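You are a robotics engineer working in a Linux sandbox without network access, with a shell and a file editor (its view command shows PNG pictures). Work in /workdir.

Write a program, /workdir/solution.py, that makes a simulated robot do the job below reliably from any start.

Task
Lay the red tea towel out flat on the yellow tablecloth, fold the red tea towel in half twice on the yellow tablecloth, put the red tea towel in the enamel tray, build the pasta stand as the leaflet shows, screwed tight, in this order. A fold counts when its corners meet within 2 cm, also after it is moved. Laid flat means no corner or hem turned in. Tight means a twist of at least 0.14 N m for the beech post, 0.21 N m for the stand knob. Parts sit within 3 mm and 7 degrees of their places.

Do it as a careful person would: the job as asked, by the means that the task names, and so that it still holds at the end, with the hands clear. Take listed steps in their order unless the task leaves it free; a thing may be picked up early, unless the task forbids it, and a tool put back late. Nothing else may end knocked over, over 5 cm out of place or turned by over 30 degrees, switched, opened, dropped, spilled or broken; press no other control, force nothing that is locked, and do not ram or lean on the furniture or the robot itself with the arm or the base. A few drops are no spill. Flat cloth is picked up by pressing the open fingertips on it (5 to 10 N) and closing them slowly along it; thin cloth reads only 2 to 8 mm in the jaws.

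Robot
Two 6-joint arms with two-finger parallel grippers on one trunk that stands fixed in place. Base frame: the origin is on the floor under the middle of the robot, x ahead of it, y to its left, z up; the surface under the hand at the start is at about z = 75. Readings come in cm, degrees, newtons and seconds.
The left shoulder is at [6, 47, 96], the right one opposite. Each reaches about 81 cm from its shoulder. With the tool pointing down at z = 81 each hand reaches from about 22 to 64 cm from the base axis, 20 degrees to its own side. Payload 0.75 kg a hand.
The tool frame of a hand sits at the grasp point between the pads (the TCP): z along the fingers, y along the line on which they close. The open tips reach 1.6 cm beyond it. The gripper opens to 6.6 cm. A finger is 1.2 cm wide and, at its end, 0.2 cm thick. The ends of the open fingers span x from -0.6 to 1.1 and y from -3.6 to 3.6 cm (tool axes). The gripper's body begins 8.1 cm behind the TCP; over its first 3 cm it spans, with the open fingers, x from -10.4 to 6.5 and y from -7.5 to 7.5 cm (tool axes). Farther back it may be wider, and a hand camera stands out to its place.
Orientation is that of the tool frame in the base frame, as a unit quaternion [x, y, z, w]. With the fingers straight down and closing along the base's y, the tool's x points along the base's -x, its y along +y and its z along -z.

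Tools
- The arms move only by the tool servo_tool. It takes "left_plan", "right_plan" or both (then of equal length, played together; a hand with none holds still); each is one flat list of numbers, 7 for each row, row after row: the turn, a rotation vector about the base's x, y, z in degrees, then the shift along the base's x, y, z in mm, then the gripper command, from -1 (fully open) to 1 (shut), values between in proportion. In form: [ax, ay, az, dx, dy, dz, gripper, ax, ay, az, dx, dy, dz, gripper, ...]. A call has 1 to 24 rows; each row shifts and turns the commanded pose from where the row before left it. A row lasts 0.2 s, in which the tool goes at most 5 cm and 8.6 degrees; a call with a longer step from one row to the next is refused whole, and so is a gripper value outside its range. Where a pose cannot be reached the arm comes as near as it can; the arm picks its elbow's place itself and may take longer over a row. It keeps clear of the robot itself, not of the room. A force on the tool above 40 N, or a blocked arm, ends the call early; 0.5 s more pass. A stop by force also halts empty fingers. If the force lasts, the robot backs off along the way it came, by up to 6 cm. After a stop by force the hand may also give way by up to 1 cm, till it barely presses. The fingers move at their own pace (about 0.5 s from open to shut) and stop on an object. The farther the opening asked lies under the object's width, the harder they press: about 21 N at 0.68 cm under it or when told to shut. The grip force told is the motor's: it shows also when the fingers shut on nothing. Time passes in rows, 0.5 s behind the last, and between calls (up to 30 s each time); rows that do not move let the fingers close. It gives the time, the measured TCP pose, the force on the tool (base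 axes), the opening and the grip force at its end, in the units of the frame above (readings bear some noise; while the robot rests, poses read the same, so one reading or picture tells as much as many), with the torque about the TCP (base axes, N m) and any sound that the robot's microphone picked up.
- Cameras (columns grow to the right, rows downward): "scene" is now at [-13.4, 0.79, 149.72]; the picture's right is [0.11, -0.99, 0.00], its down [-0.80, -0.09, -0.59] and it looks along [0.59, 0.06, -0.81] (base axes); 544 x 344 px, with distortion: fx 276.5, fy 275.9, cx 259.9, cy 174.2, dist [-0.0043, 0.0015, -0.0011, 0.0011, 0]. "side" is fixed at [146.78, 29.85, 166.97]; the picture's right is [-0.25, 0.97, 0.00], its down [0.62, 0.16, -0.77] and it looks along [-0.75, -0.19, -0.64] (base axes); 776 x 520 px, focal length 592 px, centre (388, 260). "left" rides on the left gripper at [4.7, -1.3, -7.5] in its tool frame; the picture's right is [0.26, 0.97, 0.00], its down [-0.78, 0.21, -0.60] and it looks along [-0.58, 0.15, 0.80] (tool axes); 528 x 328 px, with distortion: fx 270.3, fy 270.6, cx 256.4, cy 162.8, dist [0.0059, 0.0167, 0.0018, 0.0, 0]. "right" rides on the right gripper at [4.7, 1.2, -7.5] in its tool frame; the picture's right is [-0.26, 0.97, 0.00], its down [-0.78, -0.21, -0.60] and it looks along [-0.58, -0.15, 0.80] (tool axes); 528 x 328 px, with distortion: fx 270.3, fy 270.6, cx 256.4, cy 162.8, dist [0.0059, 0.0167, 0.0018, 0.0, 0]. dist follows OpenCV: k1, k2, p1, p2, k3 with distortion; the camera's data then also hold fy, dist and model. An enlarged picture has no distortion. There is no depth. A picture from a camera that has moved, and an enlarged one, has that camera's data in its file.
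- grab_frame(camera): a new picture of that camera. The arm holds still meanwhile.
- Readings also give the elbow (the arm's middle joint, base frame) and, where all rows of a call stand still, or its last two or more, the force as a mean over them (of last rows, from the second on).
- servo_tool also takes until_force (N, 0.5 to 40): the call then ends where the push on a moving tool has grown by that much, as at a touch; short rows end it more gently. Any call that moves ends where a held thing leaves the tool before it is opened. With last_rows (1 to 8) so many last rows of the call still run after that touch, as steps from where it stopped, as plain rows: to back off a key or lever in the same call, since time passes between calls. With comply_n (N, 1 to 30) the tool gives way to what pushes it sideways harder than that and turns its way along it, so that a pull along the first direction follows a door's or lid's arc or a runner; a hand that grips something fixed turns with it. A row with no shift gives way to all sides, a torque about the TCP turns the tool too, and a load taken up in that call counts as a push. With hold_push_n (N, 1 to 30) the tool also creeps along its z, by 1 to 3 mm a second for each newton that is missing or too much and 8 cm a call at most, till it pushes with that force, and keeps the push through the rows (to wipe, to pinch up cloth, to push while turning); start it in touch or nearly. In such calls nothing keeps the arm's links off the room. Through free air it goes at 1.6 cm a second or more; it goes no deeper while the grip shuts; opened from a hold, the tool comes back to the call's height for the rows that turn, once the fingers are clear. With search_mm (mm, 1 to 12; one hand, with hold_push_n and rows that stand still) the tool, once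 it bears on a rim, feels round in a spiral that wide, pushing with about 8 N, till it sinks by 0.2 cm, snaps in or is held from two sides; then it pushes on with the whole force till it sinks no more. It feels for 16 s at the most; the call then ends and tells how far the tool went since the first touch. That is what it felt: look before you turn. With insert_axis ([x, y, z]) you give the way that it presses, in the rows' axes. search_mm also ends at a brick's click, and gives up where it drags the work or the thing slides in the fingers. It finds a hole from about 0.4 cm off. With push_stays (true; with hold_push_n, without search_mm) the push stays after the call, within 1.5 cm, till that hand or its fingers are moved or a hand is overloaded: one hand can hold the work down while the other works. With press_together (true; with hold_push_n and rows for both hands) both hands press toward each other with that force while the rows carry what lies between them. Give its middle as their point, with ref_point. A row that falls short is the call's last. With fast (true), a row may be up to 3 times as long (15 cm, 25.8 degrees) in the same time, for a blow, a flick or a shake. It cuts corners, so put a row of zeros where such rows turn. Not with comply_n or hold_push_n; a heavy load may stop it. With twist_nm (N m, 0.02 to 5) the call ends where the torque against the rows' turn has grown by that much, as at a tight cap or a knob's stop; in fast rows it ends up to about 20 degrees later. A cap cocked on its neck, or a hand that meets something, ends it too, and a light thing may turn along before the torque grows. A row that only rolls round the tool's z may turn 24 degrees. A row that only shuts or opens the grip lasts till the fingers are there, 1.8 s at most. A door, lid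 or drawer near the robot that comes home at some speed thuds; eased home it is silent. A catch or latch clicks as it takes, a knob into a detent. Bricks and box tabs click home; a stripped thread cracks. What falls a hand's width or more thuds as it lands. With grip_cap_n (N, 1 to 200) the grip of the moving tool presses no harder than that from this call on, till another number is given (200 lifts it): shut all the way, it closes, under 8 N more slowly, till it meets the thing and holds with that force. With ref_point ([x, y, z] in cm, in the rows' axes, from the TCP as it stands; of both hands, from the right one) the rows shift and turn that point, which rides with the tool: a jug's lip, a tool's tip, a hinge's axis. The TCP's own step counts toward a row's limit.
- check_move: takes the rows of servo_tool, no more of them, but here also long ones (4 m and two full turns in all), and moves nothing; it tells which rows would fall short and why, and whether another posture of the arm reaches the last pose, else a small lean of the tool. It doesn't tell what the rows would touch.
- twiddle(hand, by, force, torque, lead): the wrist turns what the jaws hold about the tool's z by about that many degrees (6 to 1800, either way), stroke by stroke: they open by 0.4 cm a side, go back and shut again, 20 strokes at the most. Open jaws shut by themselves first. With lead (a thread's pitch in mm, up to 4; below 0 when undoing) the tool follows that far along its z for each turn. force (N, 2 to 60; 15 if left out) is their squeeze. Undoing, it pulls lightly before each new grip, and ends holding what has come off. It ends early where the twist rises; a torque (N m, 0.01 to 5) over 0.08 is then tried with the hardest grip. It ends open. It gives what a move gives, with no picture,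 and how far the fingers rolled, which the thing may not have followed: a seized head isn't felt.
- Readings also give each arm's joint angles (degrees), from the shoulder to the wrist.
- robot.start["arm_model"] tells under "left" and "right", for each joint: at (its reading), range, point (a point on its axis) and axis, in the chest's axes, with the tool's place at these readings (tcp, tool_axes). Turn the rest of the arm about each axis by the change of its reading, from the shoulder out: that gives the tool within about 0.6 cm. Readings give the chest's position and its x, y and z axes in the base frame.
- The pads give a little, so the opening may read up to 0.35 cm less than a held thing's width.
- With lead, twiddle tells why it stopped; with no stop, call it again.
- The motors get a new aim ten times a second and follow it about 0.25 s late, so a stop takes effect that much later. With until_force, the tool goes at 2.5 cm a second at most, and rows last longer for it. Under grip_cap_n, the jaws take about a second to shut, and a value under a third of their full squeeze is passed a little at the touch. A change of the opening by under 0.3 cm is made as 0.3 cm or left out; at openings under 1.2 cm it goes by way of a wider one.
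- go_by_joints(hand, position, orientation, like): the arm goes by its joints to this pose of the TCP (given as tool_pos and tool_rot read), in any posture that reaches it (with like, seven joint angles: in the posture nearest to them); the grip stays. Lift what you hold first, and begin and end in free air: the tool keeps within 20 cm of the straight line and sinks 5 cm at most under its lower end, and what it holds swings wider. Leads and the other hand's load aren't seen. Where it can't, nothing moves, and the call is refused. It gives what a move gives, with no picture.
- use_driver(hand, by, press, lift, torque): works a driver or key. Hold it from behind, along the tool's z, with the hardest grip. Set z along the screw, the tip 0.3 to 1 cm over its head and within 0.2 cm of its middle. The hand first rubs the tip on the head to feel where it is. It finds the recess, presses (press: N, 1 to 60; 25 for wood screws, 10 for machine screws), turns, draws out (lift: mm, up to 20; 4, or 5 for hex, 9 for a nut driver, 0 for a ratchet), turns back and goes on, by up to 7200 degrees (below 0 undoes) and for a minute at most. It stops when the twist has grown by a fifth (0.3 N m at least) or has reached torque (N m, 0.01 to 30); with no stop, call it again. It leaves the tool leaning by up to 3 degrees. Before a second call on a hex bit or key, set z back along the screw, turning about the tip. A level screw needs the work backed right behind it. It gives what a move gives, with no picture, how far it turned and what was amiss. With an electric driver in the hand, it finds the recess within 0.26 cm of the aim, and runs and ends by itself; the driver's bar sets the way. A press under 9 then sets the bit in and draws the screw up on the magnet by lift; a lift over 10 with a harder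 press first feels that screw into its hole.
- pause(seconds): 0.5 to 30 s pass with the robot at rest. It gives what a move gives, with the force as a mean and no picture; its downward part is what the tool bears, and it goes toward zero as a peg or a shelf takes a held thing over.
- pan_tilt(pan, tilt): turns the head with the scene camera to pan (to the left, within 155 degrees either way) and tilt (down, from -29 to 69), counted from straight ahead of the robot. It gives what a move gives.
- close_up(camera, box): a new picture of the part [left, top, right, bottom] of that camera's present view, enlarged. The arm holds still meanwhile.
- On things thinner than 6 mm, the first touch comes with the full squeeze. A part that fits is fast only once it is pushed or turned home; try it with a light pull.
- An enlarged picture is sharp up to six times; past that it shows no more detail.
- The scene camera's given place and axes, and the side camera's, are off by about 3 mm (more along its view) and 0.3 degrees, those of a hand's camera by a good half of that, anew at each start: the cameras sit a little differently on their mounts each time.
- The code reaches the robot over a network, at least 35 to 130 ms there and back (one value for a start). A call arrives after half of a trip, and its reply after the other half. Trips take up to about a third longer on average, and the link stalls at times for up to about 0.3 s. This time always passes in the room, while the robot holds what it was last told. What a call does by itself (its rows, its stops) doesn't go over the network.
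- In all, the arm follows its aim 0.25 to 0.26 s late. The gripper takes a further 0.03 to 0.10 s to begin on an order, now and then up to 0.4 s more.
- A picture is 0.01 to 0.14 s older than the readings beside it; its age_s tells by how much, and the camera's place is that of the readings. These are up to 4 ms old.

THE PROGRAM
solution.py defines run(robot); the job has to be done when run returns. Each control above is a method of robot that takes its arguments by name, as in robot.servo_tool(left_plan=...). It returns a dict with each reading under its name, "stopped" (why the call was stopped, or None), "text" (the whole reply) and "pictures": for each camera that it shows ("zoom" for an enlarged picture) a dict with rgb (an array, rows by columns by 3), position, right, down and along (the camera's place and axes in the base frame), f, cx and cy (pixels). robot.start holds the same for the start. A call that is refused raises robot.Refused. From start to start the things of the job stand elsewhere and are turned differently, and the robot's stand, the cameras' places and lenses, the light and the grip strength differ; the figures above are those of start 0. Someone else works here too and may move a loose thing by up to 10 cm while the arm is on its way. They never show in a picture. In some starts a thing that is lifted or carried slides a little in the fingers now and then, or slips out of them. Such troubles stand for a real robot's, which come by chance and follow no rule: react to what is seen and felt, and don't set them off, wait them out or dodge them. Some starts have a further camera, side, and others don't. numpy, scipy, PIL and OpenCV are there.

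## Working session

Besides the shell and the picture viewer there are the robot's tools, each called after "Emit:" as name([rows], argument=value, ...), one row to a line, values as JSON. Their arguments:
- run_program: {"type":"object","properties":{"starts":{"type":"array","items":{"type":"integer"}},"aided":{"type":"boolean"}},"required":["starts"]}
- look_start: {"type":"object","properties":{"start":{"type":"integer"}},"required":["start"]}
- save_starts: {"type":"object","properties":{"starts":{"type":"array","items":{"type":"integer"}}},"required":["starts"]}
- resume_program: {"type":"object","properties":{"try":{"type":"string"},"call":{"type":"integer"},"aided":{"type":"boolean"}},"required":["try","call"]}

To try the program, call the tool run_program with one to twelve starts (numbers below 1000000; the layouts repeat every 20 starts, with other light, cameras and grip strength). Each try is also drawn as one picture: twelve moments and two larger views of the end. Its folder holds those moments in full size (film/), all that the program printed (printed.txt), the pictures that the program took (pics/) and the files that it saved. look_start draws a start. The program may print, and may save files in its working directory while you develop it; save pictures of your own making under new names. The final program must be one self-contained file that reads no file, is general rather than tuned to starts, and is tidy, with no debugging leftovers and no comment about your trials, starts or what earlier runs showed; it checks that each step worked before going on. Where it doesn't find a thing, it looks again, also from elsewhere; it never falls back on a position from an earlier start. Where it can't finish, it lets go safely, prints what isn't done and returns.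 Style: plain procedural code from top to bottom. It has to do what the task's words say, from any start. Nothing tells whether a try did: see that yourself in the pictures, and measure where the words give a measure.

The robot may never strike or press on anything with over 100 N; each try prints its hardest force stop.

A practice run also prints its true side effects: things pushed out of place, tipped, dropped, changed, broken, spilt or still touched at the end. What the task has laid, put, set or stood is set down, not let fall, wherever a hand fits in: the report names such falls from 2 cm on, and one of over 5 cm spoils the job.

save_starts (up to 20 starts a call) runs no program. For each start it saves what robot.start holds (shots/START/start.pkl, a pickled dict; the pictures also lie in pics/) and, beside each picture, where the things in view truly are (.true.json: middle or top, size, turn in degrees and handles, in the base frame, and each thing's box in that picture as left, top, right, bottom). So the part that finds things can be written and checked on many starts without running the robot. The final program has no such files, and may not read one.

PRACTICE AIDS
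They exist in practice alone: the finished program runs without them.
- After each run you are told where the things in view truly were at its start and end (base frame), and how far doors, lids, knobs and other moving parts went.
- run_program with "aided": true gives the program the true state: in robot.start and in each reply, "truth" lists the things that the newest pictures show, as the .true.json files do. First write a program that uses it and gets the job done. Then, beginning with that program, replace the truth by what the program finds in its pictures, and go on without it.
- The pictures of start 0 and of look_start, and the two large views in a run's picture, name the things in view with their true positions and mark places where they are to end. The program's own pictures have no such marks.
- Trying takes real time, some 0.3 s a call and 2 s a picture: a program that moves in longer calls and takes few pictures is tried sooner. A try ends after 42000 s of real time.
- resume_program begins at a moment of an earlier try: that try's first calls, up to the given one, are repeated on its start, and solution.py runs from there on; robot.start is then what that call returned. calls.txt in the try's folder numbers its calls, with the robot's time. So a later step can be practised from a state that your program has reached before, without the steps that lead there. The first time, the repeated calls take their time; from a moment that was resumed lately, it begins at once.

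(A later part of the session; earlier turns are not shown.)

```bash
cd /workdir && cat src/towel.py
```

```text
# ---------------------------------------------------------------- handling the towel

FINGERTIP = vec(0.35, 0, TIP)
INSET = 1.6  # how far from its ends an edge is held
BITE = {1: 4.7, 2: 3.9}
LEAD = {1: 0.0, 2: 0.4}
SPARE = {1: vec(0.85, 1.45), 2: vec(0.2, 0.2)}
ASKEW = -6
SQUEEZE = 8  # N; a harder grip snags the cloth


def fingertips(hand, point, height, yaw, tilt=None):
    """The tool pose with the fingertips at that height over point, closing across yaw; the fingers lean only as far as the reach asks.

    With a tilt, the hand is tipped away from the robot by that, or by as much as keeps it clear of the robot.
    """
    point = at_height(point, TABLE + height)
    out = bearing(point - shoulder(hand))
    toward = out + wrap(yaw - out, 180) * (height < 1 or tilt is not None)
    least = 3 * max(height - 38, 0) - 3 * max(21 - apart(point, shoulder(hand)), 0) * (1 < height < 15 and tilt is None)
    tipped = LEVEL if tilt is None else rot((0, np.clip(6 * (26.3 - point[0]), tilt, 32), 0))
    for lean in range(32 if hand == "right" and height < 1 else int(least), 84, 2):
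        R = tipped @ rot(lean * heading(toward - 90)) @ tool(yaw)
        if norm(point - R @ (FINGERTIP + 20 * UP) - shoulder(hand)) < REACH - np.clip(1.7 - height / 12, 1, 1.5):
            break
    return point - R @ FINGERTIP, R


def tips(hand):
    p, R = pose(hand)
    return p + R @ FINGERTIP


def yaw_of(hand):
    return bearing(pose(hand)[1][:, 1]) - 90


def on_table(x, y):
    """A place on the tablecloth, counted from the table's edge and from the board with the stand's parts."""
    return vec(S["edge"] + x, S["board"] + y, TABLE)


def approach(goals, opening):
    """Brings the hands to a little above their poses, and makes sure that the towel still lies as last seen."""
    travel({hand: (p - 0.7 * at_height(R[:, 2], 0) + 4 * UP, R) for hand, (p, R) in goals.items()}, TABLE + 8, opening=opening)
    need(not vacated(S["towel"]), "the towel has been moved")


def descend(goals):
    """Lowers the fingertips to their poses 0.7 cm over the towel; leaning fingers slide forward as they press, and stay back by that."""
    reach({hand: (p - 0.7 * at_height(R[:, 2], 0), R) for hand, (p, R) in goals.items()}, 0.4, 2.0)


def hover(goals):
    approach(goals, 0)
    descend(goals)


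def bear(plans, push, **options):
    """Plays rows, {hand: rows}, while the fingertips keep up a push on the cloth."""
    stopped = call("servo_tool", **{hand + "_plan": rows for hand, rows in plans.items()}, hold_push_n=push, insert_axis=[0, 0, -1], **options)["stopped"]
    hs('bear')
    for hand in plans:
        pushed(hand, -UP)
    return not stopped


def press(slopes, push):
    """Presses the open fingertips on the cloth, and turns each hand till its closing line has its slope, {hand: degrees}."""
    for k in range(4):
        lines = {hand: pose(hand)[1][:, 1] for hand in slopes}
        turns = {hand: turn_onto(y, unit(at_height(y, 0)) + np.radians(slopes[hand]) * UP) for hand, y in lines.items()}
        if k and all(norm(rotvec(turns[hand])) < 0.4 and S["force"][hand][2] > 0.7 * push for hand in slopes):
            break
        bear({hand: row((ORIGIN, LEVEL), (ORIGIN, turn), S["grip"][hand], 8 / max(norm(rotvec(turn)), 8)) + still([S["grip"][hand]] * (2 if k else 4))
              for hand, turn in turns.items()}, push, push_stays=True)


def close_along(drifts, push, gentle, lead):
    """Shuts the pressed fingers slowly, those of the gentle hands with less force; each hand goes along by its drift for each cm that they shut."""
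    for _ in range(3):
        start = max(S["opening"][hand] for hand in drifts)
        openings = [start, *np.arange(start - 0.55, 1.2, -0.55), 0]
        plans = {hand: [row((ORIGIN, LEVEL), ((a - max(b, 0.6) + 2 * lead * (a == start)) * drift, LEVEL), max(b, 1.25 * (hand in gentle)))
                        for a, b in zip(openings, openings[1:])] for hand, drift in drifts.items()}
        if bear({hand: sum(rows, []) + [0.0] * 6 + rows[-1][6:] for hand, rows in plans.items()}, push):
            break
    if gentle:
        bear({hand: still([0] * 3) for hand in gentle}, 1.5, grip_cap_n=SQUEEZE)
    S["grip"].update(dict.fromkeys(drifts, 0))


def unjam(hands, most=0.45):
    """Cloth that stands crosswise keeps the jaws from gripping; it falls in line when they open a little and shut again."""
    for _ in range(2):
        jammed = [hand for hand in hands if S["opening"][hand] > most + angle(pose(hand)[1][:, 2], -UP) / 120]
        if jammed:
            bear({hand: still([2.2, 0]) for hand in jammed}, 5)


def closing_along(way, point, hand):
    """The yaw at which a hand's jaws close along a way at that point."""
    return bearing(way) + (90 if angle(way, heading(bearing(point - shoulder(hand)) - 60)) < 130 else -90)


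def edge_off(hand, point, inward):
    """How much farther inward than point the hand's own camera shows the towel's edge."""
    shown = places(np.argwhere(table_map(look(hand))["towel"])) - point
    along = (shown @ inward)[(abs(shown @ np.cross(UP, inward)) < 0.8) & (abs(shown @ inward) < 2.5)]
    off = np.percentile(along, 3) - 0.15 if len(along) > 25 else 0.0
    log('edge off', hand, off, len(along))
    return off * (abs(off) < 1.6)


def gather(edges, layers=1, gentle=(), bite=5.4, lead=0.0, exact=False):
    """Takes the cloth by its edge, {hand: (point, the way inward)}: one finger pins it that far in, and the other sweeps the edge up to that."""
    goals, slopes, gap = {}, {}, min(OPEN - bite, 1.3)
    for hand, (point, inward) in edges.items():
        goals[hand] = fingertips(hand, point + (bite - gap) / 2 * inward, 0.7, closing_along(inward, point, max(edges)))
        slopes[hand] = max(0.8 * layers - 0.3, 0) * np.sign(goals[hand][1][:, 1] @ inward)
    approach(goals, bite + gap)
    descend({hand: (p + (exact and edge_off(hand, *edges[hand])) * edges[hand][1], R) for hand, (p, R) in goals.items()})
    press(slopes, 7)
    hs("pressed"); peek(layers == 2)
    close_along({hand: inward / 2 for hand, (_, inward) in edges.items()}, 7, gentle, lead)
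    need(min(S["opening"][hand] for hand in edges) > 0.15, "a hand did not get hold of the towel")


def rub(points, yaw, tilt=None):
    """Takes the pressed fingertips to their points, {hand: point}."""
    goals = {hand: fingertips(hand, point, 0.7, yaw, tilt) for hand, point in points.items()}
    follow(lines({hand: [(p + (tips(hand)[2] - TABLE - 0.7) * UP, R)] for hand, (p, R) in goals.items()}, 0.9),
           rest=0, hold_push_n=4, insert_axis=[0, 0, -1], push_stays=True)
    for hand in points:
        pushed(hand, -UP)


def stroke(path, turn=0.0):
    """The left hand presses its shut fingertips on the towel and slides it along the path, turning with it."""
    yaws = bearing(path[0] - shoulder("left")) + turn * np.linspace(-0.5, 0.5, len(path))
    hover({"left": fingertips("left", path[0], 0.7, yaws[0])})
    bear({"left": still([0] * 5)}, 4, push_stays=True)
    for point, yaw in [*zip(path[1:], yaws[1:]), (path[-1], yaws[-1])]:
        if apart(point, tips("left")) > 0.7:
            rub({"left": point}, yaw)
            hs('stroked')
    rise(["left"], TABLE + 5, rest=0)


def let_go(*hands, width=5.0):
    S["grip"].update(dict.fromkeys(hands, width))
    call("servo_tool", **{hand + "_plan": still([width]) for hand in hands}, grip_cap_n=200)


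def aside(*hands):
    """Takes hands just out of the scene camera's view of the towel."""
    spots = dict(left=(vec(25, 13, -3), tool(25)), right=(vec(20, 35, -3), tool(70)))
    goals = {hand: (shoulder(hand) + p, R) for hand, (p, R) in spots.items() if hand in hands and norm(shoulder(hand) + p - pose(hand)[0]) > 3}
    if goals:
        travel(goals, TABLE + 9, 4.7)


def let_down():
    """Sets down on the table what the hands may still hold of the towel, and takes them aside."""
    heights = {hand: tips(hand)[2] - TABLE for hand in HANDS if S["grip"][hand] == 0 and S["opening"][hand] > 0.08}
    if max(heights.values(), default=0) > 4.5:
        aside(*(hand for hand in HANDS if hand not in heights))
        by = (on_table(8, 11) - tips(max(heights))) * (max(heights.values()) > 12)
        carry({hand: [fingertips(hand, tips(hand) + by, h, yaw_of(hand)) for h in (height, 3)] for hand, height in heights.items()}, 3)
    if heights:
        let_go(*heights)
    aside(*HANDS)


def see_table():
    return look("scene", box_corners((20, 68), (4, 62), (TABLE,)))


def vacated(outline):
    """Whether bare tablecloth now shows within the outline of a thing."""
    bare = table_map(see_table(), outline[0, 2])["bare"]
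    within = cv2.erode(filled(cells(outline), bare).astype(np.uint8), disc(0.6))
    log('vacated', within[bare].sum() * CELL ** 2)
    return within[bare].sum() * CELL ** 2 > 12


def towel_in(pic):
    """The towel's outline and middle, its corners counter-clockwise from the near right one, and the most that is missing of their tips."""
    shown = table_map(pic)["towel"].astype(np.uint8)
    outline = S["towel"] = places(largest(shown))
    need(len(outline) > 100, "the towel is not to be seen")
    corners = places(four_corners(cells(outline)))
    corners, cut = sharp_corners(outline, np.roll(corners, -np.argmin(corners[:, 0] + corners[:, 1]), 0))
    middle = places(cv2.minMaxLoc(cv2.distanceTransform(shown, cv2.DIST_L2, 3))[3][::-1])
    tw('seen', corners)
    return dict(pic=pic, outline=outline, middle=middle, corners=corners, cut=cut)


def see_towel():
    let_down()
    return towel_in(see_table())


def see_tray():
    let_down()
    tray = tray_in(see_table())
    if not tray:
        park()
        tray = tray_in(look("scene", box_corners((20, 75), (25, 76), (TABLE,))))
    log('tray', tray)
    need(tray, "the tray is not to be seen")
    return tray


def area_in(outline):
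    return cv2.contourArea(outline[:, :2].astype(np.float32))


def same_place(tray, other, within):
    return apart(tray[0], other[0]) < within and abs(wrap(tray[1] - other[1], 180)) < 5 * within


def move_tray(goal):
    """Slides the tray by its wall to the goal, turning it where it is farthest from the board, and notes where it first stood."""
    tray = see_tray()
    if not same_place(tray, goal, 2):
        middle, yaw = min(tray, goal, key=lambda at: at[0][1])
        clear = vec(middle[0], 0.3 * middle[1] + 0.7 * max(tray[0][1], goal[0][1]), TABLE), yaw
        steps = zip(*([*np.linspace(a, b, 5), *np.linspace(b, c, 5)[1:]] for a, b, c in zip(tray, clear, goal)))
        (p, R), *path = [(at_height(middle + heading(yaw + 90) * TRAY[1] / 2, TABLE + RIM + 0.3), tool(yaw)) for middle, yaw in steps]
        travel({"left": (p + 4 * UP, R)}, TABLE + 10, opening=3.4)
        need(not vacated(rectangle(tray[0] + RIM * UP, tray[1], TRAY)), "the tray has been moved")
        reach({"left": (p, R)}, step=1.5)
        S.setdefault("home", tray)
        grip("left", 0)
        carry({"left": path}, 1.2)
        let_go("left", width=3)
        need(same_place(see_tray(), goal, 2), "the tray did not come along")


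def both(steps, step=2.5, exact=False, tilt=None, **options):
    """Both hands carry the towel; each step gives the places of the right and the left fingertips."""
    paths = {hand: [fingertips(hand, pair[k], pair[k][2] - TABLE, bearing(pair[1] - pair[0]) + S["twist"][hand], tilt) for pair in steps]
             for k, hand in enumerate(("right", "left"))}
    need(carry(paths, step, **options), "the towel slipped from a hand")
    for _ in range(2 * exact):
        hs('  exact?')
        paths = {hand: path[-1:] for hand, path in paths.items() if norm(pose(hand)[0] - path[-1][0]) > 0.4}
        need(not paths or carry(paths, 1.0), "the towel slipped from a hand")


def both_tips():
    return np.array([tips("right"), tips("left")])


def raised(pair, x, height):
    """Two places on the table, moved ahead by x and lifted to height; either may differ between the two."""
    return np.c_[pair[:, 0] + x, pair[:, 1], np.zeros(2) + TABLE + height]


def take_edge(towel, inset):
    """Both hands gather the near edge and lift it; the left end may be rolled in, and is taken gently, that far from its side."""
    corners = towel["corners"]
    v = unit(corners[3] - corners[0])
    u = np.cross(v, UP)
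    ahead, beside = (towel["outline"] - corners[0]) @ u, (towel["outline"] - corners[0]) @ v
    right = corners[0] + (INSET + beside[(abs(ahead - 5.4) < 1) & (beside < 4)].max(initial=0)) * v
    gather(dict(right=(right, u), left=(corners[3] - inset * v, u)), 1, ["left"])
    unjam(["right"])
    hs('pinched')
    S["twist"] = {hand: wrap(yaw_of(hand) - bearing(tips("left") - tips("right"))) for hand in HANDS}
    held, back = both_tips(), min(both_tips()[:, 0].min() - S["edge"] - 0.5, 7)
    both([raised(held, -0.5, 1.5)], 1.2, rest=0)
    both([raised(held, -back / 2, 4.5), raised(held, -back, 6)], 1.2, True)


def level_pair(x, y, span):
    return np.array([on_table(x, y), on_table(x, y + span)])


def spread(most):
    """Moves the left hand away from the right one till both feel the pull of the edge between them; returns the span at which it is just taut."""
    way, felt, pull = unit(at_height(tips("left") - tips("right"), 0)), [], np.zeros(2)
    while apart(tips("left"), tips("right")) < most and (pull < (2, 1.2)).any():
        need(not shift("left", 1.0 * way)["stopped"] and min(S["opening"].values()) > 0.08, "the towel slipped from a hand")
        felt.append(vec(S["force"]["right"] @ way, -S["force"]["left"] @ way))
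        pull = felt[-1] - np.median(felt[:-1] or felt, 0)
        hs('spread')
    return apart(tips("left"), tips("right")) - max(pull.min(), 0) / 8 + 0.1


# ---------------------------------------------------------------- laying flat and folding

FLING = ((10, 0.8, 37.5), (20, 1.6, 37.5), (25, 2, 37.2), (25, 2, 34.5), (22, 2, 27), (18, 2, 20), (13, 2, 14), (9, 2, 9), (5, 1.5, 5.5), (1.5, 1.5, 4), (-2, 1.5, 3.8))
TURN = ((27.4, 28), (33.5, 25.3), (37.3, 21), (37.5, 16))


def is_flat(towel):
    short = np.tile(TOWEL, 2) - sides_of(towel["corners"])
    log('flat?', short, towel["cut"], area_in(towel["outline"]) / np.prod(TOWEL))
    return towel["cut"] < 1.2 and short.max() < 2.2 and area_in(towel["outline"]) > 0.9 * np.prod(TOWEL)


def lies_along(towel):
    """Whether the towel lies at about its full length, with a short edge toward the robot."""
    corners = towel["corners"]
    return (sides_of(corners) > (29.5, 0, 25, 11)).all() and abs(bearing(corners[1] - corners[0])) < 45


def tip_of(towel, way):
    """The point of the towel that lies farthest that way, and the way inward from it."""
    outline = towel["outline"]
    tip = outline[np.argmax(outline @ way)]
    return tip, unit(outline[abs(np.linalg.norm(outline - tip, axis=1) - 5) < 1].mean(0) - tip)


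def draw_out(by):
    """Lifts the towel by what the left hand holds and lays it down trailing, that far off its usual place; returns the tip that hung lowest."""
    held, yaw, start = tips("left"), yaw_of("left"), on_table(-1.5, 8) + by
< truncated lines 322-401 >
...p.clip(bearing(corners[1] - corners[0]), -35, 35))
        else:
            return towel
    raise Failed("the towel is not where both hands reach it")


def lay_flat():
    """Shakes the towel out by its near edge; if that is not free, or six such shakes have not helped, by two corners."""
    towel = see_towel()
    if not (lies_along(towel) and is_flat(towel)):
        S["shakes"] = (S.get("shakes", 0) + 1) % 7 * lies_along(towel)
        if S["shakes"]:
            take_edge(bring_near(), 4.2 if S["shakes"] in (3, 5) else 2.2)
        else:
            take_corners(towel)
        fling_out()
        towel = see_towel()
        need(lies_along(towel) and is_flat(towel), "the towel does not lie flat")
    checkpoint('flat')
    return towel


def slide(corners, goal, turn):
    """Strokes the towel till its far right corner is at goal; the fingers press where that also turns it by about that much."""
    middle, best = corners.mean(0), (np.inf, None)
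    inner = np.array([inside_corner(corners, k) for k in range(4)])
    for start in np.linspace(np.linspace(inner[0], inner[1], 17), np.linspace(inner[3], inner[2], 17), 25).reshape(-1, 3):
        end, arm = goal + rot(turn * UP) @ (start - corners[1]), start - middle
        off = np.radians(wrap(bearing(end - start) - bearing(arm)))
        turned = off - 2 * np.arctan(np.tan(off / 2) * np.exp(-norm(end - start) * norm(arm) / (norm(arm) ** 2 + (0.29 * apart(*corners[::2])) ** 2)))
        ahead = ((corners - start) @ unit(end - start)).max()
        cost = abs(np.degrees(turned) - turn) + 0.7 * max(ahead - 12, 0) + 0.05 * ahead + max(apart(start, shoulder("left")) - 55, 0)
        if end[0] > S["edge"] + 2.2 and cost < best[0]:
            best = cost, [start, end]
    log("slide", turn, best[0], *np.ravel(best[1] or [])[[0, 1, 3, 4]])
    need(best[1], "the towel cannot be slid into place")
    stroke(best[1], np.clip(turn, -35, 35))


def push_out(length):
    """Slides the towel out over the table's edge, a little askew, till the right hand reaches its far edge; returns what is seen of it then."""
    for _ in range(6):
        towel = see_towel()
        corners = towel["corners"]
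        yaw = bearing(corners[2] - corners[1]) - 90
        centre = shoulder("right") + 2.3 * heading(yaw) + 11 * heading(yaw + 90)
        goal = on_table(0, 0.9)
        goal[0] = min(centre[0] + np.sqrt(max((REACH - 2.3) ** 2 - (goal[1] - centre[1]) ** 2, 0)), S["edge"] + 0.7 * length)
        lying = (goal[0] - S["edge"] + (corners[2, 0] - corners[1, 0]) / 2) / heading(yaw)[0]
        log('out', yaw, goal, lying / length, apart(corners[1], centre))
        if abs(yaw + 3) > 9 or corners[1, 0] > goal[0] + (17 if lying > 0.46 * length else 5):
            slide(corners, on_table(np.clip(corners[1, 0] - S["edge"] - 11, 0.78 * length, length + 2), 0.9), ASKEW - yaw)
        elif corners[1, 0] > goal[0] + 5:
            slide(corners, goal - vec(0.3, 0.7, 0), np.clip(ASKEW - yaw, -4, 0))
        elif apart(corners[1], centre) > REACH - 1.3 or corners[1, 1] < S["board"]:
            stroke(inside_corner(corners, 1) + np.array([ORIGIN, goal - corners[1]]))
        else:
            return towel
    raise Failed("the towel is not where both hands reach it")


def sides_at(towel, back):
    """Where the towel's right and left side are, that far from its far edge."""
    corners, outline = towel["corners"], towel["outline"]
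    v = unit(corners[2] - corners[1])
    across = outline[abs((outline - corners[1]) @ np.cross(UP, v) - back) < 1]
    right = (across - corners[1:3].mean(0)) @ v < 0
    need(right.any() and not right.all(), "the towel's sides are not to be seen")
    return np.array([across[right].mean(0), across[~right].mean(0)])


def take_far_edge(towel, length, layers):
    """Both hands gather the far edge at its ends and draw the near end up onto the table by it; returns the span between them."""
    corners = towel["corners"]
    v = unit(corners[2] - corners[1])
    inward = np.cross(UP, v)
    pair = corners[1] + np.outer((sides_at(towel, 3) - corners[1]) @ v + vec(INSET, -2 * INSET), v)
    for point in pair:
        point += inward * (((towel["outline"] - point) @ inward)[abs((towel["outline"] - point) @ v) < 0.7].min() - 0.1)
    log('planned', pair[:, :2].ravel())
    gather(dict(right=(pair[0], inward), left=(pair[1], inward)), layers, bite=BITE[layers], lead=LEAD[layers], exact=True)
    hs('shut'); peek(layers == 2)
    if layers == 1:
        unjam(HANDS)
    else:
        unjam(["left"], 0.95)
        follow(lines({hand: [(pose(hand)[0] + 0.5 * UP, pose(hand)[1])] for hand in HANDS}, 0.13))
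        hs('bear'); peek(True)
    hs('pinched'); tw('pinched'); log('lean', angle(pose('right')[1][:, 2], -UP))
    S["twist"] = dict.fromkeys(HANDS, 0)
    span = min(apart(*pair), (tips("left") - tips("right")) @ v + 0.3)
    pair = level_pair(0, INSET + 1.2, span)
    both([raised(both_tips(), 0.5, 1.5), raised(both_tips(), 2, 5), raised(pair, 0.85 * length - 1.8, 0.2 * length + 5.4)], 1.2, True)
    both([raised(pair, length / 2 + 6, 0.32 * length)], 1.2)
    S['span'] = span; checkpoint('drawn%d' % layers)
    return span


def near_corners():
    """The corners of the end that trails from the hands."""
    outline = towel_in(see_table())["outline"]
    return np.array([outline[outline @ way < (outline @ way).min() + 0.15].mean(0) - 0.2 * way for way in (heading(40), heading(-45))])


def lower_half(pair):
    """How far the towel's near edge and its crease lie ahead of two places, or None."""
    m, v = table_map(see_table()), unit(pair[1] - pair[0])
    u, beside = np.cross(v, UP), np.arange(-2, apart(*pair) + 3, 0.3)
    found = []
    for ahead, beyond in ((np.arange(4, -7, -0.1), ~m["towel"]), (np.arange(8, 25, 0.1), m["bare"])):
        grid = cells(pair[0] + beside[:, None, None] * v + ahead[:, None] * u)[..., ::-1]
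        towel, beyond = (sample(mask.astype(np.float32), grid) > 0.5 for mask in (m["towel"], beyond))
        rows, steps = np.nonzero(towel[:, :-18] & towel[:, 10:-8] & ~towel[:, 11:-7] & beyond[:, 14:-4] & beyond[:, 18:])
        if len(rows) < 12:
            return None
        line = least_squares(lambda c: np.polyval(c, beside[rows]) - ahead[steps + 10], (0, 0), loss="soft_l1", f_scale=0.2).x
        found.append(np.polyval(line, (0, apart(*pair))))
    return found


def swing_over(span, length, aside_by, tilt, spare):
    """Carries the edge that the hands hold over the end that trails from them, anew with a wider or narrower swing till the crease is at half the length."""
    near = near_corners()
    hs('drawn'); tw('drawn'); errs('drawn'); log('near', near[:, :2].ravel(), 'span', span)
    v = unit(near[1] - near[0])
    pair, u = near[1] - np.outer(2 * INSET + aside_by + vec(span, 0), v), np.cross(v, UP)
    radii = length / 2 - 6.5 + 1.5 * spare
    for _ in range(3):
        arc = [(length / 2 - radii * heading(a)[0], np.maximum((radii - 0.8) * heading(a)[1], 1.6)) for a in (85, 62, 40, 20, 0)]
        both([raised(pair + np.outer(along, u), 0, height) for along, height in arc], 1.2, True, tilt)
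        edge, crease = lower_half(pair) or (np.zeros(2), length / 2 - spare)
        pair = pair + np.outer(edge, u)
        excess = crease + spare - edge - length / 2
        log('SWING', radii, 'edge', edge, 'excess', excess, 'along', (both_tips() - pair) @ u)
        if (abs(excess) < (0.7, 0.45)).all():
            break
        radii = np.clip(length / 2 - (both_tips() - pair) @ u + np.where(excess > 0, 1.7, 1.3) * excess, length / 2 - 9, length / 2 - 2)
    hs('low'); tw('low')
    let_go(*HANDS, width=3.2)


def turn_out_hem():
    """The edge that was held lies rolled up; it unrolls when both hands slide the folded towel out over the table's edge and back."""
    for _ in range(4):
        towel = see_towel()
        errs('released'); checkpoint('released')
        corners, sides = towel["corners"], sides_at(towel, 3.5)
        pair = sides + np.outer((2.3, -0.13 * apart(*sides)), unit(sides[1] - sides[0]))
        if apart(pair[0], shoulder("right")) < REACH + 10.8:
            break
        stroke(inside_corner(corners, 0) + np.array([ORIGIN, on_table(0.8, 1.2) - corners[0]]))
    hover({hand: fingertips(hand, point, 0.7, 90) for hand, point in zip(("right", "left"), pair)})
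    bear({hand: still([0] * 5) for hand in HANDS}, 4, push_stays=True)
    errs('pressed')
    for x in (1.3, 14.5):
        rub(dict(zip(("right", "left"), level_pair(x, 3.8, apart(*pair) + 0.7))), 90, 0)
        hs('slid'); tw('slid')
    rise(HANDS, TABLE + 5, rest=0)


def measures(towel, *size, within=2.5):
    """The towel, which has to have that length and width."""
    log('sides', sides_of(towel["corners"]), towel["cut"], area_in(towel["outline"]) / np.prod(size)); errs('now')
    need(abs(sides_of(towel["corners"]) - np.tile(size, 2)).max() < within, "the towel does not lie evenly")
    return towel


def even_up(corner, yaw, wide=5.0, by=2.2, slope=5, skew=15, inset=0.1):
    """The outer layer has the longest way round the crease and ends short: one finger pins what shows beyond it, and the other draws it up to that."""
    way, v, floor = heading(yaw + skew), heading(yaw - 90), corner[2] - TABLE
    pin = corner + 4 * v
    travel({"left": fingertips("left", pin + 1 * way, floor + 4, yaw - 90 + skew, 0)}, TABLE + 8, opening=wide)
    red = places(np.argwhere(table_map(look("left"), corner[2] + 0.3)["red"]), corner[2])
    red = red[(np.linalg.norm(red - pin, axis=1) < 8) & (red[:, 0] > S["edge"] + 1)]
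    need(len(red) > 100, "the towel's corners are not to be seen")
    pin = pin + (np.percentile((red - pin) @ v, 1.5) + 4) * v
    pin = pin + (np.percentile(((red - pin) @ heading(yaw))[abs((red - pin) @ v) < 1.7], 1.5) + inset) * way
    log('pin', pin, 'centre', pin + (wide / 2 + 0.15) * way); errs('BEFORE'); tw('before')
    for height in (2.5, 0.6):
        reach({"left": fingertips("left", pin + (wide / 2 + 0.15) * way, floor + height, yaw - 90 + skew, -slope)}, 0.3, 1.5)
    hs('down')
    press({"left": slope}, 6)
    hs('pressed')
    S["grip"]["left"] = wide - by
    bear({"left": sum((row((ORIGIN, LEVEL), (-by / 8 * way, LEVEL), wide - by * k / 4) for k in range(1, 5)), [])}, 6)
    hs('pinched')
    shift("left", 2.5 * UP + 0.6 * way, rest=0)
    errs('JOGGED')


def fold_once():
    """Lays the towel's far half over its near one."""
    length, width = TOWEL
    measures(see_towel(), length, width)
    swing_over(take_far_edge(push_out(length), length, 1) - 0.4, length, 0.5, -20, SPARE[1])
    turn_out_hem()


def fold_again():
    """Folds the doubled towel in half; the outer layer has the longer way round the crease."""
    length, width = TOWEL[1], TOWEL[0] / 2
    measures(see_towel(), length, width)
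    swing_over(take_far_edge(push_out(length), length, 2), length, -0.2, 9, SPARE[2])
    turn_out_hem()


def turn_round():
    """Drags the once folded towel round by the left end of its crease, till its right side faces the robot."""
    corners = measures(see_towel(), TOWEL[0] / 2, TOWEL[1], within=4.5)["corners"]
    stroke([inside_corner(corners, 2), *(on_table(*at) for at in TURN)], -60)


def pat(corner, inward):
    """Presses down a corner that a grip has left curled up."""
    yaw, floor = bearing(corner - shoulder("left")), corner[2] - TABLE
    travel({"left": fingertips("left", corner + 3 * inward, floor + 3.5, yaw, 0)}, TABLE + 8, opening=0, rest=0)
    for far in (2.6, 1.5):
        carry({"left": [fingertips("left", corner + at * inward, floor + height, yaw, 0) for at, height in ((far + 0.5, 2), (far, 0.9))]}, 1.0, 0)
        bear({"left": still([0] * 3)}, 3)
        hs('pat')
    rise(["left"], TABLE + 5, rest=0)
    errs('PATTED')


def pat_corners(*which):
    corners = see_towel()["corners"]
    for k in which:
        pat(corners[k], unit(inside_corner(corners, k) - corners[k]))


def see_packet():
    """The corners of the twice folded towel."""
    towel = see_towel()
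    size = np.sort(cv2.minAreaRect(towel["outline"][:, :2].astype(np.float32))[1])
    log('packet', size); errs('now')
    need(abs(size - np.sort(TOWEL) / 2 - 0.5).max() < 3, "the towel is not folded evenly")
    return towel["corners"]


def even_up_in_tray():
    middle, yaw = see_tray()
    for _ in range(3):
        even_up(middle - 7 * heading(yaw - 90) + 9.5 * heading(yaw) + 0.4 * UP, yaw - 90)


def line_up_tray():
    """Brings the tray's long side up to the crease of the folded towel."""
    corners = see_packet()
    move_tray((vec(corners[:, 0].max() + 4 + TRAY[1] / 2, max(corners[1:3, 1].mean(), S["board"] + TRAY[0] / 2 + 1), TABLE), 90))


def draw_into_tray(bite=5.7, high=6, end=3.3):
    """Gathers the folded towel by the middle of its crease and draws it in over the rim."""
    corners, (middle, yaw) = see_packet(), see_tray()
    out, ahead = np.cross(unit(corners[2] - corners[1]), UP), heading(yaw - 90)
    errs('START')
    gather({"left": (corners[1:3].mean(0), -out)}, 4, bite=bite, lead=0.8)
    hs('pinched')
    unjam(["left"])
    hs('pinched'); errs('GATHERED')
    start, held = tips("left"), yaw_of("left")
    turned = held + wrap(bearing(ahead) - bearing(out))
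    up = [(start + 0.5 * out, 2, held), (middle - 15 * ahead, high, turned)]
    over = [(middle + by * ahead, height, turned) for by, height in ((-5, high), (end - 1.5, high - 1.5), (end, 2.4))]
    for path in (up, over):
        need(carry({"left": [fingertips("left", *at) for at in path]}, 1.2), "the towel slipped from the hand")
        hs('carried'); tw('carried'); errs('CARRIED')
    let_go("left", width=2.6)
    shift("left", 2.5 * ahead + (TABLE + 2.2 - tips("left")[2]) * UP, step=1.0, rest=0)
    hs('pushed'); errs('PUSHED'); tw('pushed')
    middle, yaw = see_tray()
    outline = places(largest(table_map(see_table(), TABLE + 1)["towel"]))
    tw('in'); errs('IN'); sz('in', middle, 13); log(abs((outline - middle) @ rot(yaw * UP)).max(0))
    need(len(outline) and (abs((outline - middle) @ rot(yaw * UP))[:, :2] < vec(*TRAY) / 2 + 1.8).all(), "the towel is not in the tray")


def fold_and_stow():
    attempt(lay_flat, tries=8)
    attempt(fold_once)
    checkpoint('fold1')
    attempt(turn_round)
    attempt(pat_corners, 2, 3)
    checkpoint('turned')
    attempt(fold_again)
    checkpoint('fold2')
    attempt(line_up_tray)
    checkpoint('lined')
    attempt(draw_into_tray)
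    checkpoint('in')
    attempt(even_up_in_tray)


def tidy_towel():
    """Slides the tray aside to make room for the towel's steps, and back after them."""
    let_down()
    S["edge"], S["board"] = free_area(table_map(see_table(), TABLE))
    log('edge', S["edge"], S["board"])
    attempt(move_tray, (on_table(24, TOWEL[1] + 10.7 + TRAY[1] / 2), 0))
    try:
        attempt(fold_and_stow, tries=2)
    finally:
        if "home" in S:
            attempt(move_tray, S["home"])
    checkpoint('towel'); errs('END')
```

```bash
cd /workdir && sed -n 318,405p src/towel.py; cat src/main.py; cat src/dev.py; cat src/x.py; cat src/t2.py src/t3.py; cat build.py mk.sh
```

```text
def draw_out(by):
    """Lifts the towel by what the left hand holds and lays it down trailing, that far off its usual place; returns the tip that hung lowest."""
    held, yaw, start = tips("left"), yaw_of("left"), on_table(-1.5, 8) + by
    up = [(held, 3, yaw), (0.7 * held + 0.3 * start, 25, yaw), (0.2 * held + 0.8 * start, 46, 90), (start, 46, 90)]
    for way in (up, [(start + run * heading(8), 46 - 0.9 * run, 100) for run in (23, 47)]):
        need(carry({"left": [fingertips("left", *at) for at in way]}, rest=4), "the towel slipped from the hand")
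    hs('rope')
    return tip_of(towel_in(see_table()), heading(190))


def take_diagonal(towel):
    """Gets two opposite corners out of a heap: what hangs lowest is a corner, and what hangs lowest from a corner is the opposite one."""
    way, by, goal = heading(np.random.uniform(-60, 20)), ORIGIN, on_table(4, 2)
    gather(dict(left=(towel["middle"] - 2.4 * way, way)), 0, HANDS, 5.7)
    for k in range(7):
        tip, inward = draw_out(by)
        if k == 0 or apart(tip, tips("left")) < 36 + 4 * (S["opening"]["left"] > 0.33):
            gather(dict(left=tip_of(see_towel(), heading(190 + 35 * (-1) ** k))), 1, HANDS)
            by = ORIGIN
        elif apart(tip, goal) > 3:
            by = by + goal - tip
        else:
            return gather(dict(right=(tip, heading(np.clip(bearing(inward), -10, 12)))), 1, HANDS)
    raise Failed("no corner of the towel came free")


def take_corners(towel):
    """Lays the towel down from its diagonal, which shows its other corners, and takes the one next to the right hand's."""
    take_diagonal(towel)
    hs('pinched')
    S["twist"] = dict.fromkeys(HANDS, 0)
    ways = dict(right=((tips("right"), 4), (on_table(6, 4), 26), (on_table(4.5, 2.5), 31)), left=((on_table(41, 14), 8), (on_table(36, 20), 26), (on_table(24, 34), 31)))
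    need(carry({hand: [fingertips(hand, *at, 95) for at in way] for hand, way in ways.items()}), "the towel slipped from a hand")
    both([raised(level_pair(4.5, 2.5, 39), 0, 31)], rest=5)
    sv('diag')
    both([raised(level_pair(4.5, 2.5, span), x, height) for span, x, height in ((39, 0, 25), (39, 9, 14), (33, 17, 6))])
    let_go("left")
    aside("left")
    gather(dict(left=tip_of(towel_in(see_table()), heading(215))), 1, HANDS)
    hs('pinched')
    need(carry({"left": [fingertips("left", tips("left") + vec(4, 3, 0), 8, 100)]}), "the towel slipped from the hand")


def fling_out():
    """Hangs the towel by the edge that the hands hold and swings it out onto the tablecloth, so that this edge falls over the table's."""
    pair = level_pair(3.7, 3, min(apart(*both_tips()) - 0.5, 19))
    both([raised(pair, 8, 14), raised(pair, 8, 28), raised(pair, 0, 37.5)], 3.5)
    pair[1] = pair[0] + vec(-1, spread(TOWEL[1] - 3.5), 0)
    both([raised(pair, 0, 37.5)], 1.5)
    call("pause", seconds=1.0)
    hs('hang'); tw('hang', None, 0)
    both([raised(pair + vec(0, y, 0), x, height) for x, y, height in FLING], 14.5, fast=True)
    let_go(*HANDS)
    attempt(draw_up, TOWEL[0])


def draw_on(corners, by):
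    """Draws the towel away from the robot by the middle of its far edge."""
    start = corners[1:3].mean(0) - 1.5 * np.cross(unit(corners[2] - corners[1]), UP)
    stroke([start, start + np.clip(by, 2, 12) * heading(0)])


def draw_up(length):
    """Draws the towel's near edge up over the table's edge, which turns out hems and corners."""
    corners = see_towel()["corners"]
    draw_on(corners, S["edge"] + 2.5 + length * unit(corners[2] - corners[1])[1] - corners[1:3, 0].min())


def inside_corner(corners, k):
    return corners[k] + 2 * (unit(corners[k - 1] - corners[k]) + unit(corners[k - 3] - corners[k]))


def bring_near():
    """Slides the towel till both hands can take its near edge, and returns what is seen of it then."""
    goal = on_table(3.2, 2.6)
    for _ in range(5):
        towel = see_towel()
        corners = towel["corners"]
        if corners[::3, 0].min() < goal[0] - 1.9:
            draw_on(corners, goal[0] + 1 - corners[::3, 0].min())
        elif apart(corners[0], shoulder("right")) > apart(goal, shoulder("right")) + 1.5 or corners[0, 1] < goal[1] - 1.6:
            leading = 3 * (bearing(goal - corners[0]) % 360 < 150)
            stroke(inside_corner(corners, leading) + np.array([ORIGIN, goal - corners[0]]), -np.clip(bearing(corners[1] - corners[0]), -35, 35))
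        else:
            return towel
    raise Failed("the towel is not where both hands reach it")



# ---------------------------------------------------------------- the job

def get_ready():
    """Finds the stand's parts, and learns from looking at them where each arm truly is."""
    mount_cameras(S["robot"].start)
    survey()
    for hand in HANDS:
        calibrate(hand, VIEWS[hand])
        log(hand, S['errors'][hand])
        park(hand)
    checkpoint('cal')


def give_up():
    """Sets down what the hands hold, and takes them clear."""
    for hand in HANDS:
        try:
            if S["grip"][hand] < S["opening"][hand] - 0.08 and tips(hand)[2] > TABLE + 2 and S["held"].get(hand, [""])[0] != "stand":
                shift(hand, (TABLE + 2 - tips(hand)[2]) * UP, until_force=12)
            let_go(hand, width=OPEN)
            park(hand, height=min(pose(hand)[0][2] + 6, TABLE + 40))
        except Failed as problem:
            print(f"The {hand} hand stays where it is: {problem}.")


def run(robot):
    setup(robot)
    steps = {get_ready: "finding the things", tidy_towel: "laying the towel flat, folding it twice and putting it in the tray", build_stand: "building the pasta stand"}
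    for step, what in list(steps.items()):
        try:
            step()
            del steps[step]
        except Failed as problem:
            log('FAILED', problem); checkpoint('failed')
            print(f"Gave up {what}, because {problem}.")
            give_up()
        if get_ready in steps:
            break
    print(f"Not done: {'; '.join(steps.values())}." if steps else "The folded towel is in the tray and the pasta stand is built.")


import pickle, base64, zlib, traceback, time
np.set_printoptions(precision=2, suppress=True, linewidth=200)
T0 = time.time()
def log(*a):
    with open('log.txt', 'a') as f:
        print(f"[{S.get('reply', {}).get('time_s', 0):.0f}#{S.get('calls', 0)} {time.time()-T0:.0f}]", *[round(x, 2) if isinstance(x, float) else x for x in a], file=f)
def lean_copy(x):
    if isinstance(x, dict):
        return {k: lean_copy(v) for k, v in x.items() if k not in ('robot', 'pictures', 'truth') and not isinstance(k, tuple) and not (k == 'rgb' and 'eye' in x)}
    if isinstance(x, list): return [lean_copy(v) for v in x]
    return x
def checkpoint(name):
    pickle.dump(lean_copy(S), open(f'cp_{name}.pkl', 'wb')); log('checkpoint', name)
def dump(name, x):
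    pickle.dump(x, open(name + '.pkl', 'wb'))
LIMIT = 900
_call = call
def call(name, **args):
    if time.time() - T0 > LIMIT: checkpoint('limit'); raise RuntimeError('time limit')
    r = _call(name, **args)
    S['calls'] = S.get('calls', 0) + 1
    if 'truth' in r: S['truth'] = r['truth']
    if r.get('stopped'): log('  stopped:', name, str(r['stopped'])[:150])
    return r
def truth(name=None):
    t = S['truth']; t = t['things'] if isinstance(t, dict) else t
    return t if name is None else next((o for o in t if name in o['name']), None)
def resume(robot):
    if not STATE: return False
    S.clear(); S.update(pickle.loads(zlib.decompress(base64.b64decode(STATE)))); S['robot'] = robot
    S.setdefault('held', {}); S.setdefault('built', []); S.setdefault('filled', []); S.setdefault('strays', set()); S.setdefault('aim', {h: forward(h, S['q'][h] + S['slack'][h])[1] for h in HANDS})
    return True
def keep(name, pic):
    dump(f"pic_{S['calls']:04d}_{name}", {k: v for k, v in pic.items() if not isinstance(k, tuple)})
    return pic
_look = look
def look(camera, *a, **k):
    return keep(camera, _look(camera, *a, **k))
_follow = follow
def follow(ways, *a, **k):
    before = {h: (S['q'][h].copy(), S['slack'][h].copy()) for h in ways}
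    r = _follow(ways, *a, **k)
    with open('moves.pkl', 'ab') as f:
        pickle.dump((S['calls'], before, {h: np.array(w) for h, w in ways.items()}, {h: (S['q'][h], S['slack'][h], S['force'][h], r[h + '_moment']) for h in ways}, k), f)
    return r
def text2(r):
    for l in r['text'].split('\n'):
        if any(k in l.lower() for k in ('sound', 'click', 'crack', 'thud', 'heard')): log('   |', l[:200])
def begin(robot, hands=HANDS):
    if resume(robot): return
    setup(robot); mount_cameras(robot.start); survey()
    log({k: v[0] for k, v in S['parts'].items()})
    for hand in hands:
        r = calibrate(hand, VIEWS[hand]); log(hand, len(r) // 6, S['errors'][hand], float(np.sqrt((r ** 2).mean())))
        park(hand)
    checkpoint('cal')
OFF = vec(0.4, 0.25, 0)
def tc():
    t = truth('tea towel'); c = np.array(t['own_corners'])[[1, 2, 3, 0]] + OFF
    return c
def tw(name, seen=None, side=False):
    if side: sv(name)
    try:
        t = truth('tea towel'); c = tc()
        log(name, *[' '.join(f'{v:.1f}' for v in p) + ' |' for p in c], 'open', t['lies_open'], 'top', t['top_z'], '' if seen is None else 'seen ' + ' '.join('-' if p is None else '(%.1f %.1f)' % tuple((p[0] if isinstance(p, tuple) else p)[:2]) for p in seen))
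    except Exception as e: log(name, 'no truth', seen)
def errs(name, pairs=((0, 1), (3, 2), (0, 3), (1, 2), (0, 2), (1, 3))):
    t = tc(); log('   ERR', name, *[f"{a}{b}:{np.linalg.norm(t[a] - t[b]):.1f}({(t[a] - t[b])[0]:.1f},{(t[a] - t[b])[1]:.1f})" for a, b in pairs])
def sv(name):
    if not S.get('noside'):
        try: dump(f"pic_{S['calls']+1:04d}_{name}_s", call('close_up', camera='side', box=[330, 130, 690, 371])['pictures']['zoom']['rgb'])
        except Exception as e: log(e)
def hs(name=''):
    log('   ', name, *[f"{h} {tips(h).round(1)} t{np.degrees(pose(h)[1][2, 1]):.2f} o{S['opening'][h]} F{S['force'][h].round(1)}" for h in S.get('hs', HANDS)])
def fresh(robot):
    old = pickle.loads(zlib.decompress(base64.b64decode(STATE)))
    setup(robot); mount_cameras(robot.start)
    for k in ('errors', 'mount', 'parts'): S[k] = old[k]
    follow(lines({'left': [(shoulder('left') + vec(27, 12, 3), tool(20))], 'right': [(shoulder('right') + vec(22, 33, 3), tool(50))]}, 4.5)); point_head(8, 50)
def again(robot, calls):
    # resume at any call: calibration from the stored state, readings from robot.start
    resume(robot); note(robot.start); S['calls'] = calls
    for h in HANDS:
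        S['slack'][h] = np.zeros(6); S['grip'][h] = 0 if S['opening'][h] < 1.5 else S['opening'][h]
def tp(name):
    if name == 'rod':
        h = truth('hub'); rods = [o for o in S['truth'] if 'rod' in o['name'] and o['centre'][2] > 80]
        return h and log('   rods', *[f"{bearing(vec(*o['centre']) - h['centre']):.0f}:{ROD + FACE - apart(o['centre'], h['centre']):.2f}/{o['tilt']}" for o in rods])
    for o in S['truth']:
        if name in o['name']: log('   true', o['name'], np.array(o['centre']) + OFF, {k: v for k, v in o.items() if k not in ('name', 'centre', 'size', 'box')})
def sz(name, p, r=15):
    try:
        c = prepared(call('grab_frame', camera='side')['pictures']['side']) if 'side' not in S['lens'] else S['lens']['side']
        S['lens']['side'] = c; u = project(c, p); w = max(r * c['f'] / norm(p - c['eye']), 44)
        dump(f"pic_{S['calls']+1:04d}_{name}_s", call('close_up', camera='side', box=[int(u[0] - 1.49 * w), int(u[1] - w), int(u[0] + 1.49 * w), int(u[1] + w)])['pictures']['zoom']['rgb'])
    except Exception as e: log(e)
def text(r): log('   |', ' '.join(l for l in r['text'].split('\n') if not any(k in l for k in ('_tool_', 'elbow', 'joint', 'chest', 'head pan', 'time_s', 'right_')))[:600])
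def top_check(pattern, lengths, over):
    c = see_towel()['corners']; total = lengths - 2 * (c[1:3, 0] - S['edge'] + 0.5)
    sides, top = overhang([b[::-1] for b in pattern], total - 0.7 - over)
    log('TOP', top, 'bottom', over, 'total', total, 'sides', sides[:, 1])
def errs(name):
    t = tc(); d = {(a, b): t[a] - t[b] for a, b in ((0, 1), (3, 2), (0, 3), (1, 2), (0, 2), (1, 3))}
    d = {k: v for k, v in d.items() if norm(v) < 12}; w = max([norm(v) for v in d.values()] + [0]); name += " W%.1f" % w; d = {k: v for k, v in d.items() if len(d) < 6 or k[0] == 0}
    if d: log('   ERR', name, *[f"{a}{b}:{norm(v):.1f}({v[0]:.1f},{v[1]:.1f})" for (a, b), v in d.items()])
def close2(drifts, push, gentle):
    for _ in range(3):
        openings = np.linspace(max(S["opening"][hand] for hand in drifts), 1.9, 9)
        if bear({hand: sum((row((ORIGIN, LEVEL), ((a - b) * drift, LEVEL), b) for a, b in zip(openings, openings[1:])), []) for hand, drift in drifts.items()}, push):
            break
    follow(lines({hand: [(pose(hand)[0] + 0.3 * UP, pose(hand)[1])] for hand in drifts}), rest=0)
    S["grip"].update(dict.fromkeys(drifts, 0))
    call("servo_tool", **{hand + "_plan": still([0]) for hand in drifts})
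    hs('shut')
def errs(name):
    t = tc(); d = {(a, b): t[a] - t[b] for a, b in ((0, 1), (3, 2), (0, 3), (1, 2), (0, 2), (1, 3))}
    d = {k: v for k, v in d.items() if norm(v) < 12}; w = max([norm(v) for v in d.values()] + [0]); name += " W%.1f" % w; d = {k: v for k, v in d.items() if len(d) < 6 or k[0] == 0}
    if d: log('   ERR', name, *[f"{a}{b}:{norm(v):.1f}({v[0]:.1f},{v[1]:.1f},{v[2]:.1f})" for (a, b), v in d.items()])
def film(*names):
    global tw
    tw0 = tw
    def tw(name, *a):
        tw0(name, *a)
        if name in names: look('scene', box_corners((18, 42), (11, 47), (TABLE - 3, TABLE + 3)))
import os
try: START = int(os.getcwd().split('start')[-1])
except ValueError: START = 0
def peek(on):
    if on: look('left')
def views(corner, yaw):
    # the corner stack from two sides
    for a in (-50, -110):
        R = tool(yaw + a); p = at_height(corner, TABLE + 6.5) + 0.0 * heading(yaw + a)
        travel({'left': fingertips('left', p, 5, yaw + a, 0)}, TABLE + 7, opening=OPEN); look('left'); tw('before')
LIMIT = 1500
def build_stand(): pass
_attempt = attempt
def attempt(step, *a, tries=3):
    if step is move_tray and a[0] is S.get('home'): return
    return _attempt(step, *a, tries=1 if step is fold_and_stow else 4 if step is lay_flat else 2)
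BITE[2], LEAD[2] = [(4.5, 0.3), (5.0, 0.3), (4.5, 0.8), (4.0, 0.4)][START // 20 % 4]
def even_up_on_table():
    errs('F2'); pat_corners(3); c = see_towel()['corners']; views(c[3], 0)
def even_up_in_tray():
    c = tc(); corner = at_height(c[3], 75.4); pat(corner, heading(-45)); views(corner, 0)
    c = tc()
    if c[3, 0] - c[2, 0] > 1.2:
        middle, yaw = see_tray()
        even_up(middle - 7 * heading(yaw - 90) + 9.5 * heading(yaw) + 0.4 * UP, yaw - 90); pat(at_height(tc()[3], 75.4), heading(-45))
LIMIT = 5200
K = START % 20 + 10 * (START // 20 % 2)
SPARE[1] = [vec(0.85, 1.45), vec(0.6, 1.7)][K % 2]
BITE[2] = (3.6, 3.9, 4.2)[K % 3]
SPARE[2] = vec(1, 1) * (0.2, -0.2)[K // 2 % 2]
SLACK = (0.6, 1.2)[K // 4 % 2]
_lay = lay_flat
def lay_flat():
    if not S.get('said'): S['said'] = 1; log('VARIANT', SPARE[1][1], BITE[2], '%4.1f' % SPARE[2][0], SLACK)
    return _lay()
_attempt = attempt
def attempt(step, *a, tries=3):
    return _attempt(step, *a, tries=1 if step is fold_and_stow else 5 if step is lay_flat else 1 if step is draw_into_tray else tries)
def state(name, yaw):
    c = tc(); e = c - c[0]; o, l = e @ heading(yaw + 90), e @ heading(yaw); w = max(norm(a - b) for a in c for b in c)
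    log('STATE %-5s o%5.1f%5.1f%5.1f l%5.1f%5.1f%5.1f z%4.1f%4.1f W%3.1f' % (name, *o[1:], *l[1:], *e[2:, 2], w)); return o, l, e[:, 2], w
def even_up_in_tray():
    middle, yaw = see_tray(); off = at_height(middle - OFF - truth('tray').get('centre', truth('tray').get('top')), 0); log('off', off)
    o, l, z, w = state('in', yaw)
    if w > 6: return
    for k in range(3):
        gap = o[:3].max() - o[3]
        if gap > 0.8:
            inset = max(0.25, gap - 1.4)
            even_up(at_height(tc()[3] + off, 75.4), yaw - 90, by=gap - inset + SLACK, inset=inset); look('left'); o, l, z, w = state('jog', yaw)
        if z[3] > 1.0:
            pat(at_height(tc()[3] + off, 75.4), heading(yaw - 135)); o, l, z, w = state('pat', yaw)
        if w < 1.5 or gap <= 0.8: break
    views(tc()[3] + off, yaw - 90); tw('end')
import sys,zlib,base64,pickle
# build.py exp [checkpoint.pkl]
parts=['core','vision','parts','cloth','towel','stand','main']
import os
s=''.join(open(f'src/{p}.py').read() for p in parts if os.path.exists(f'src/{p}.py'))
if len(sys.argv)>1:
    st=''
    if len(sys.argv)>2:
        raw=open(sys.argv[2],'rb').read();st=base64.b64encode(zlib.compress(raw)).decode();print('call',pickle.loads(raw)['calls'])
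    s+=open('src/dev.py').read()+f'STATE={st!r}\n'+open(f'src/{sys.argv[1]}.py').read()
open('solution.py','w').write(s);compile(s,'solution.py','exec')
#!/bin/sh
# mk.sh EXP [cp]: x.py + exp
cat src/x.py src/$1.py > src/_e.py && python3 build.py _e ${2:-runs/011_start0/cp_cal.pkl}
```

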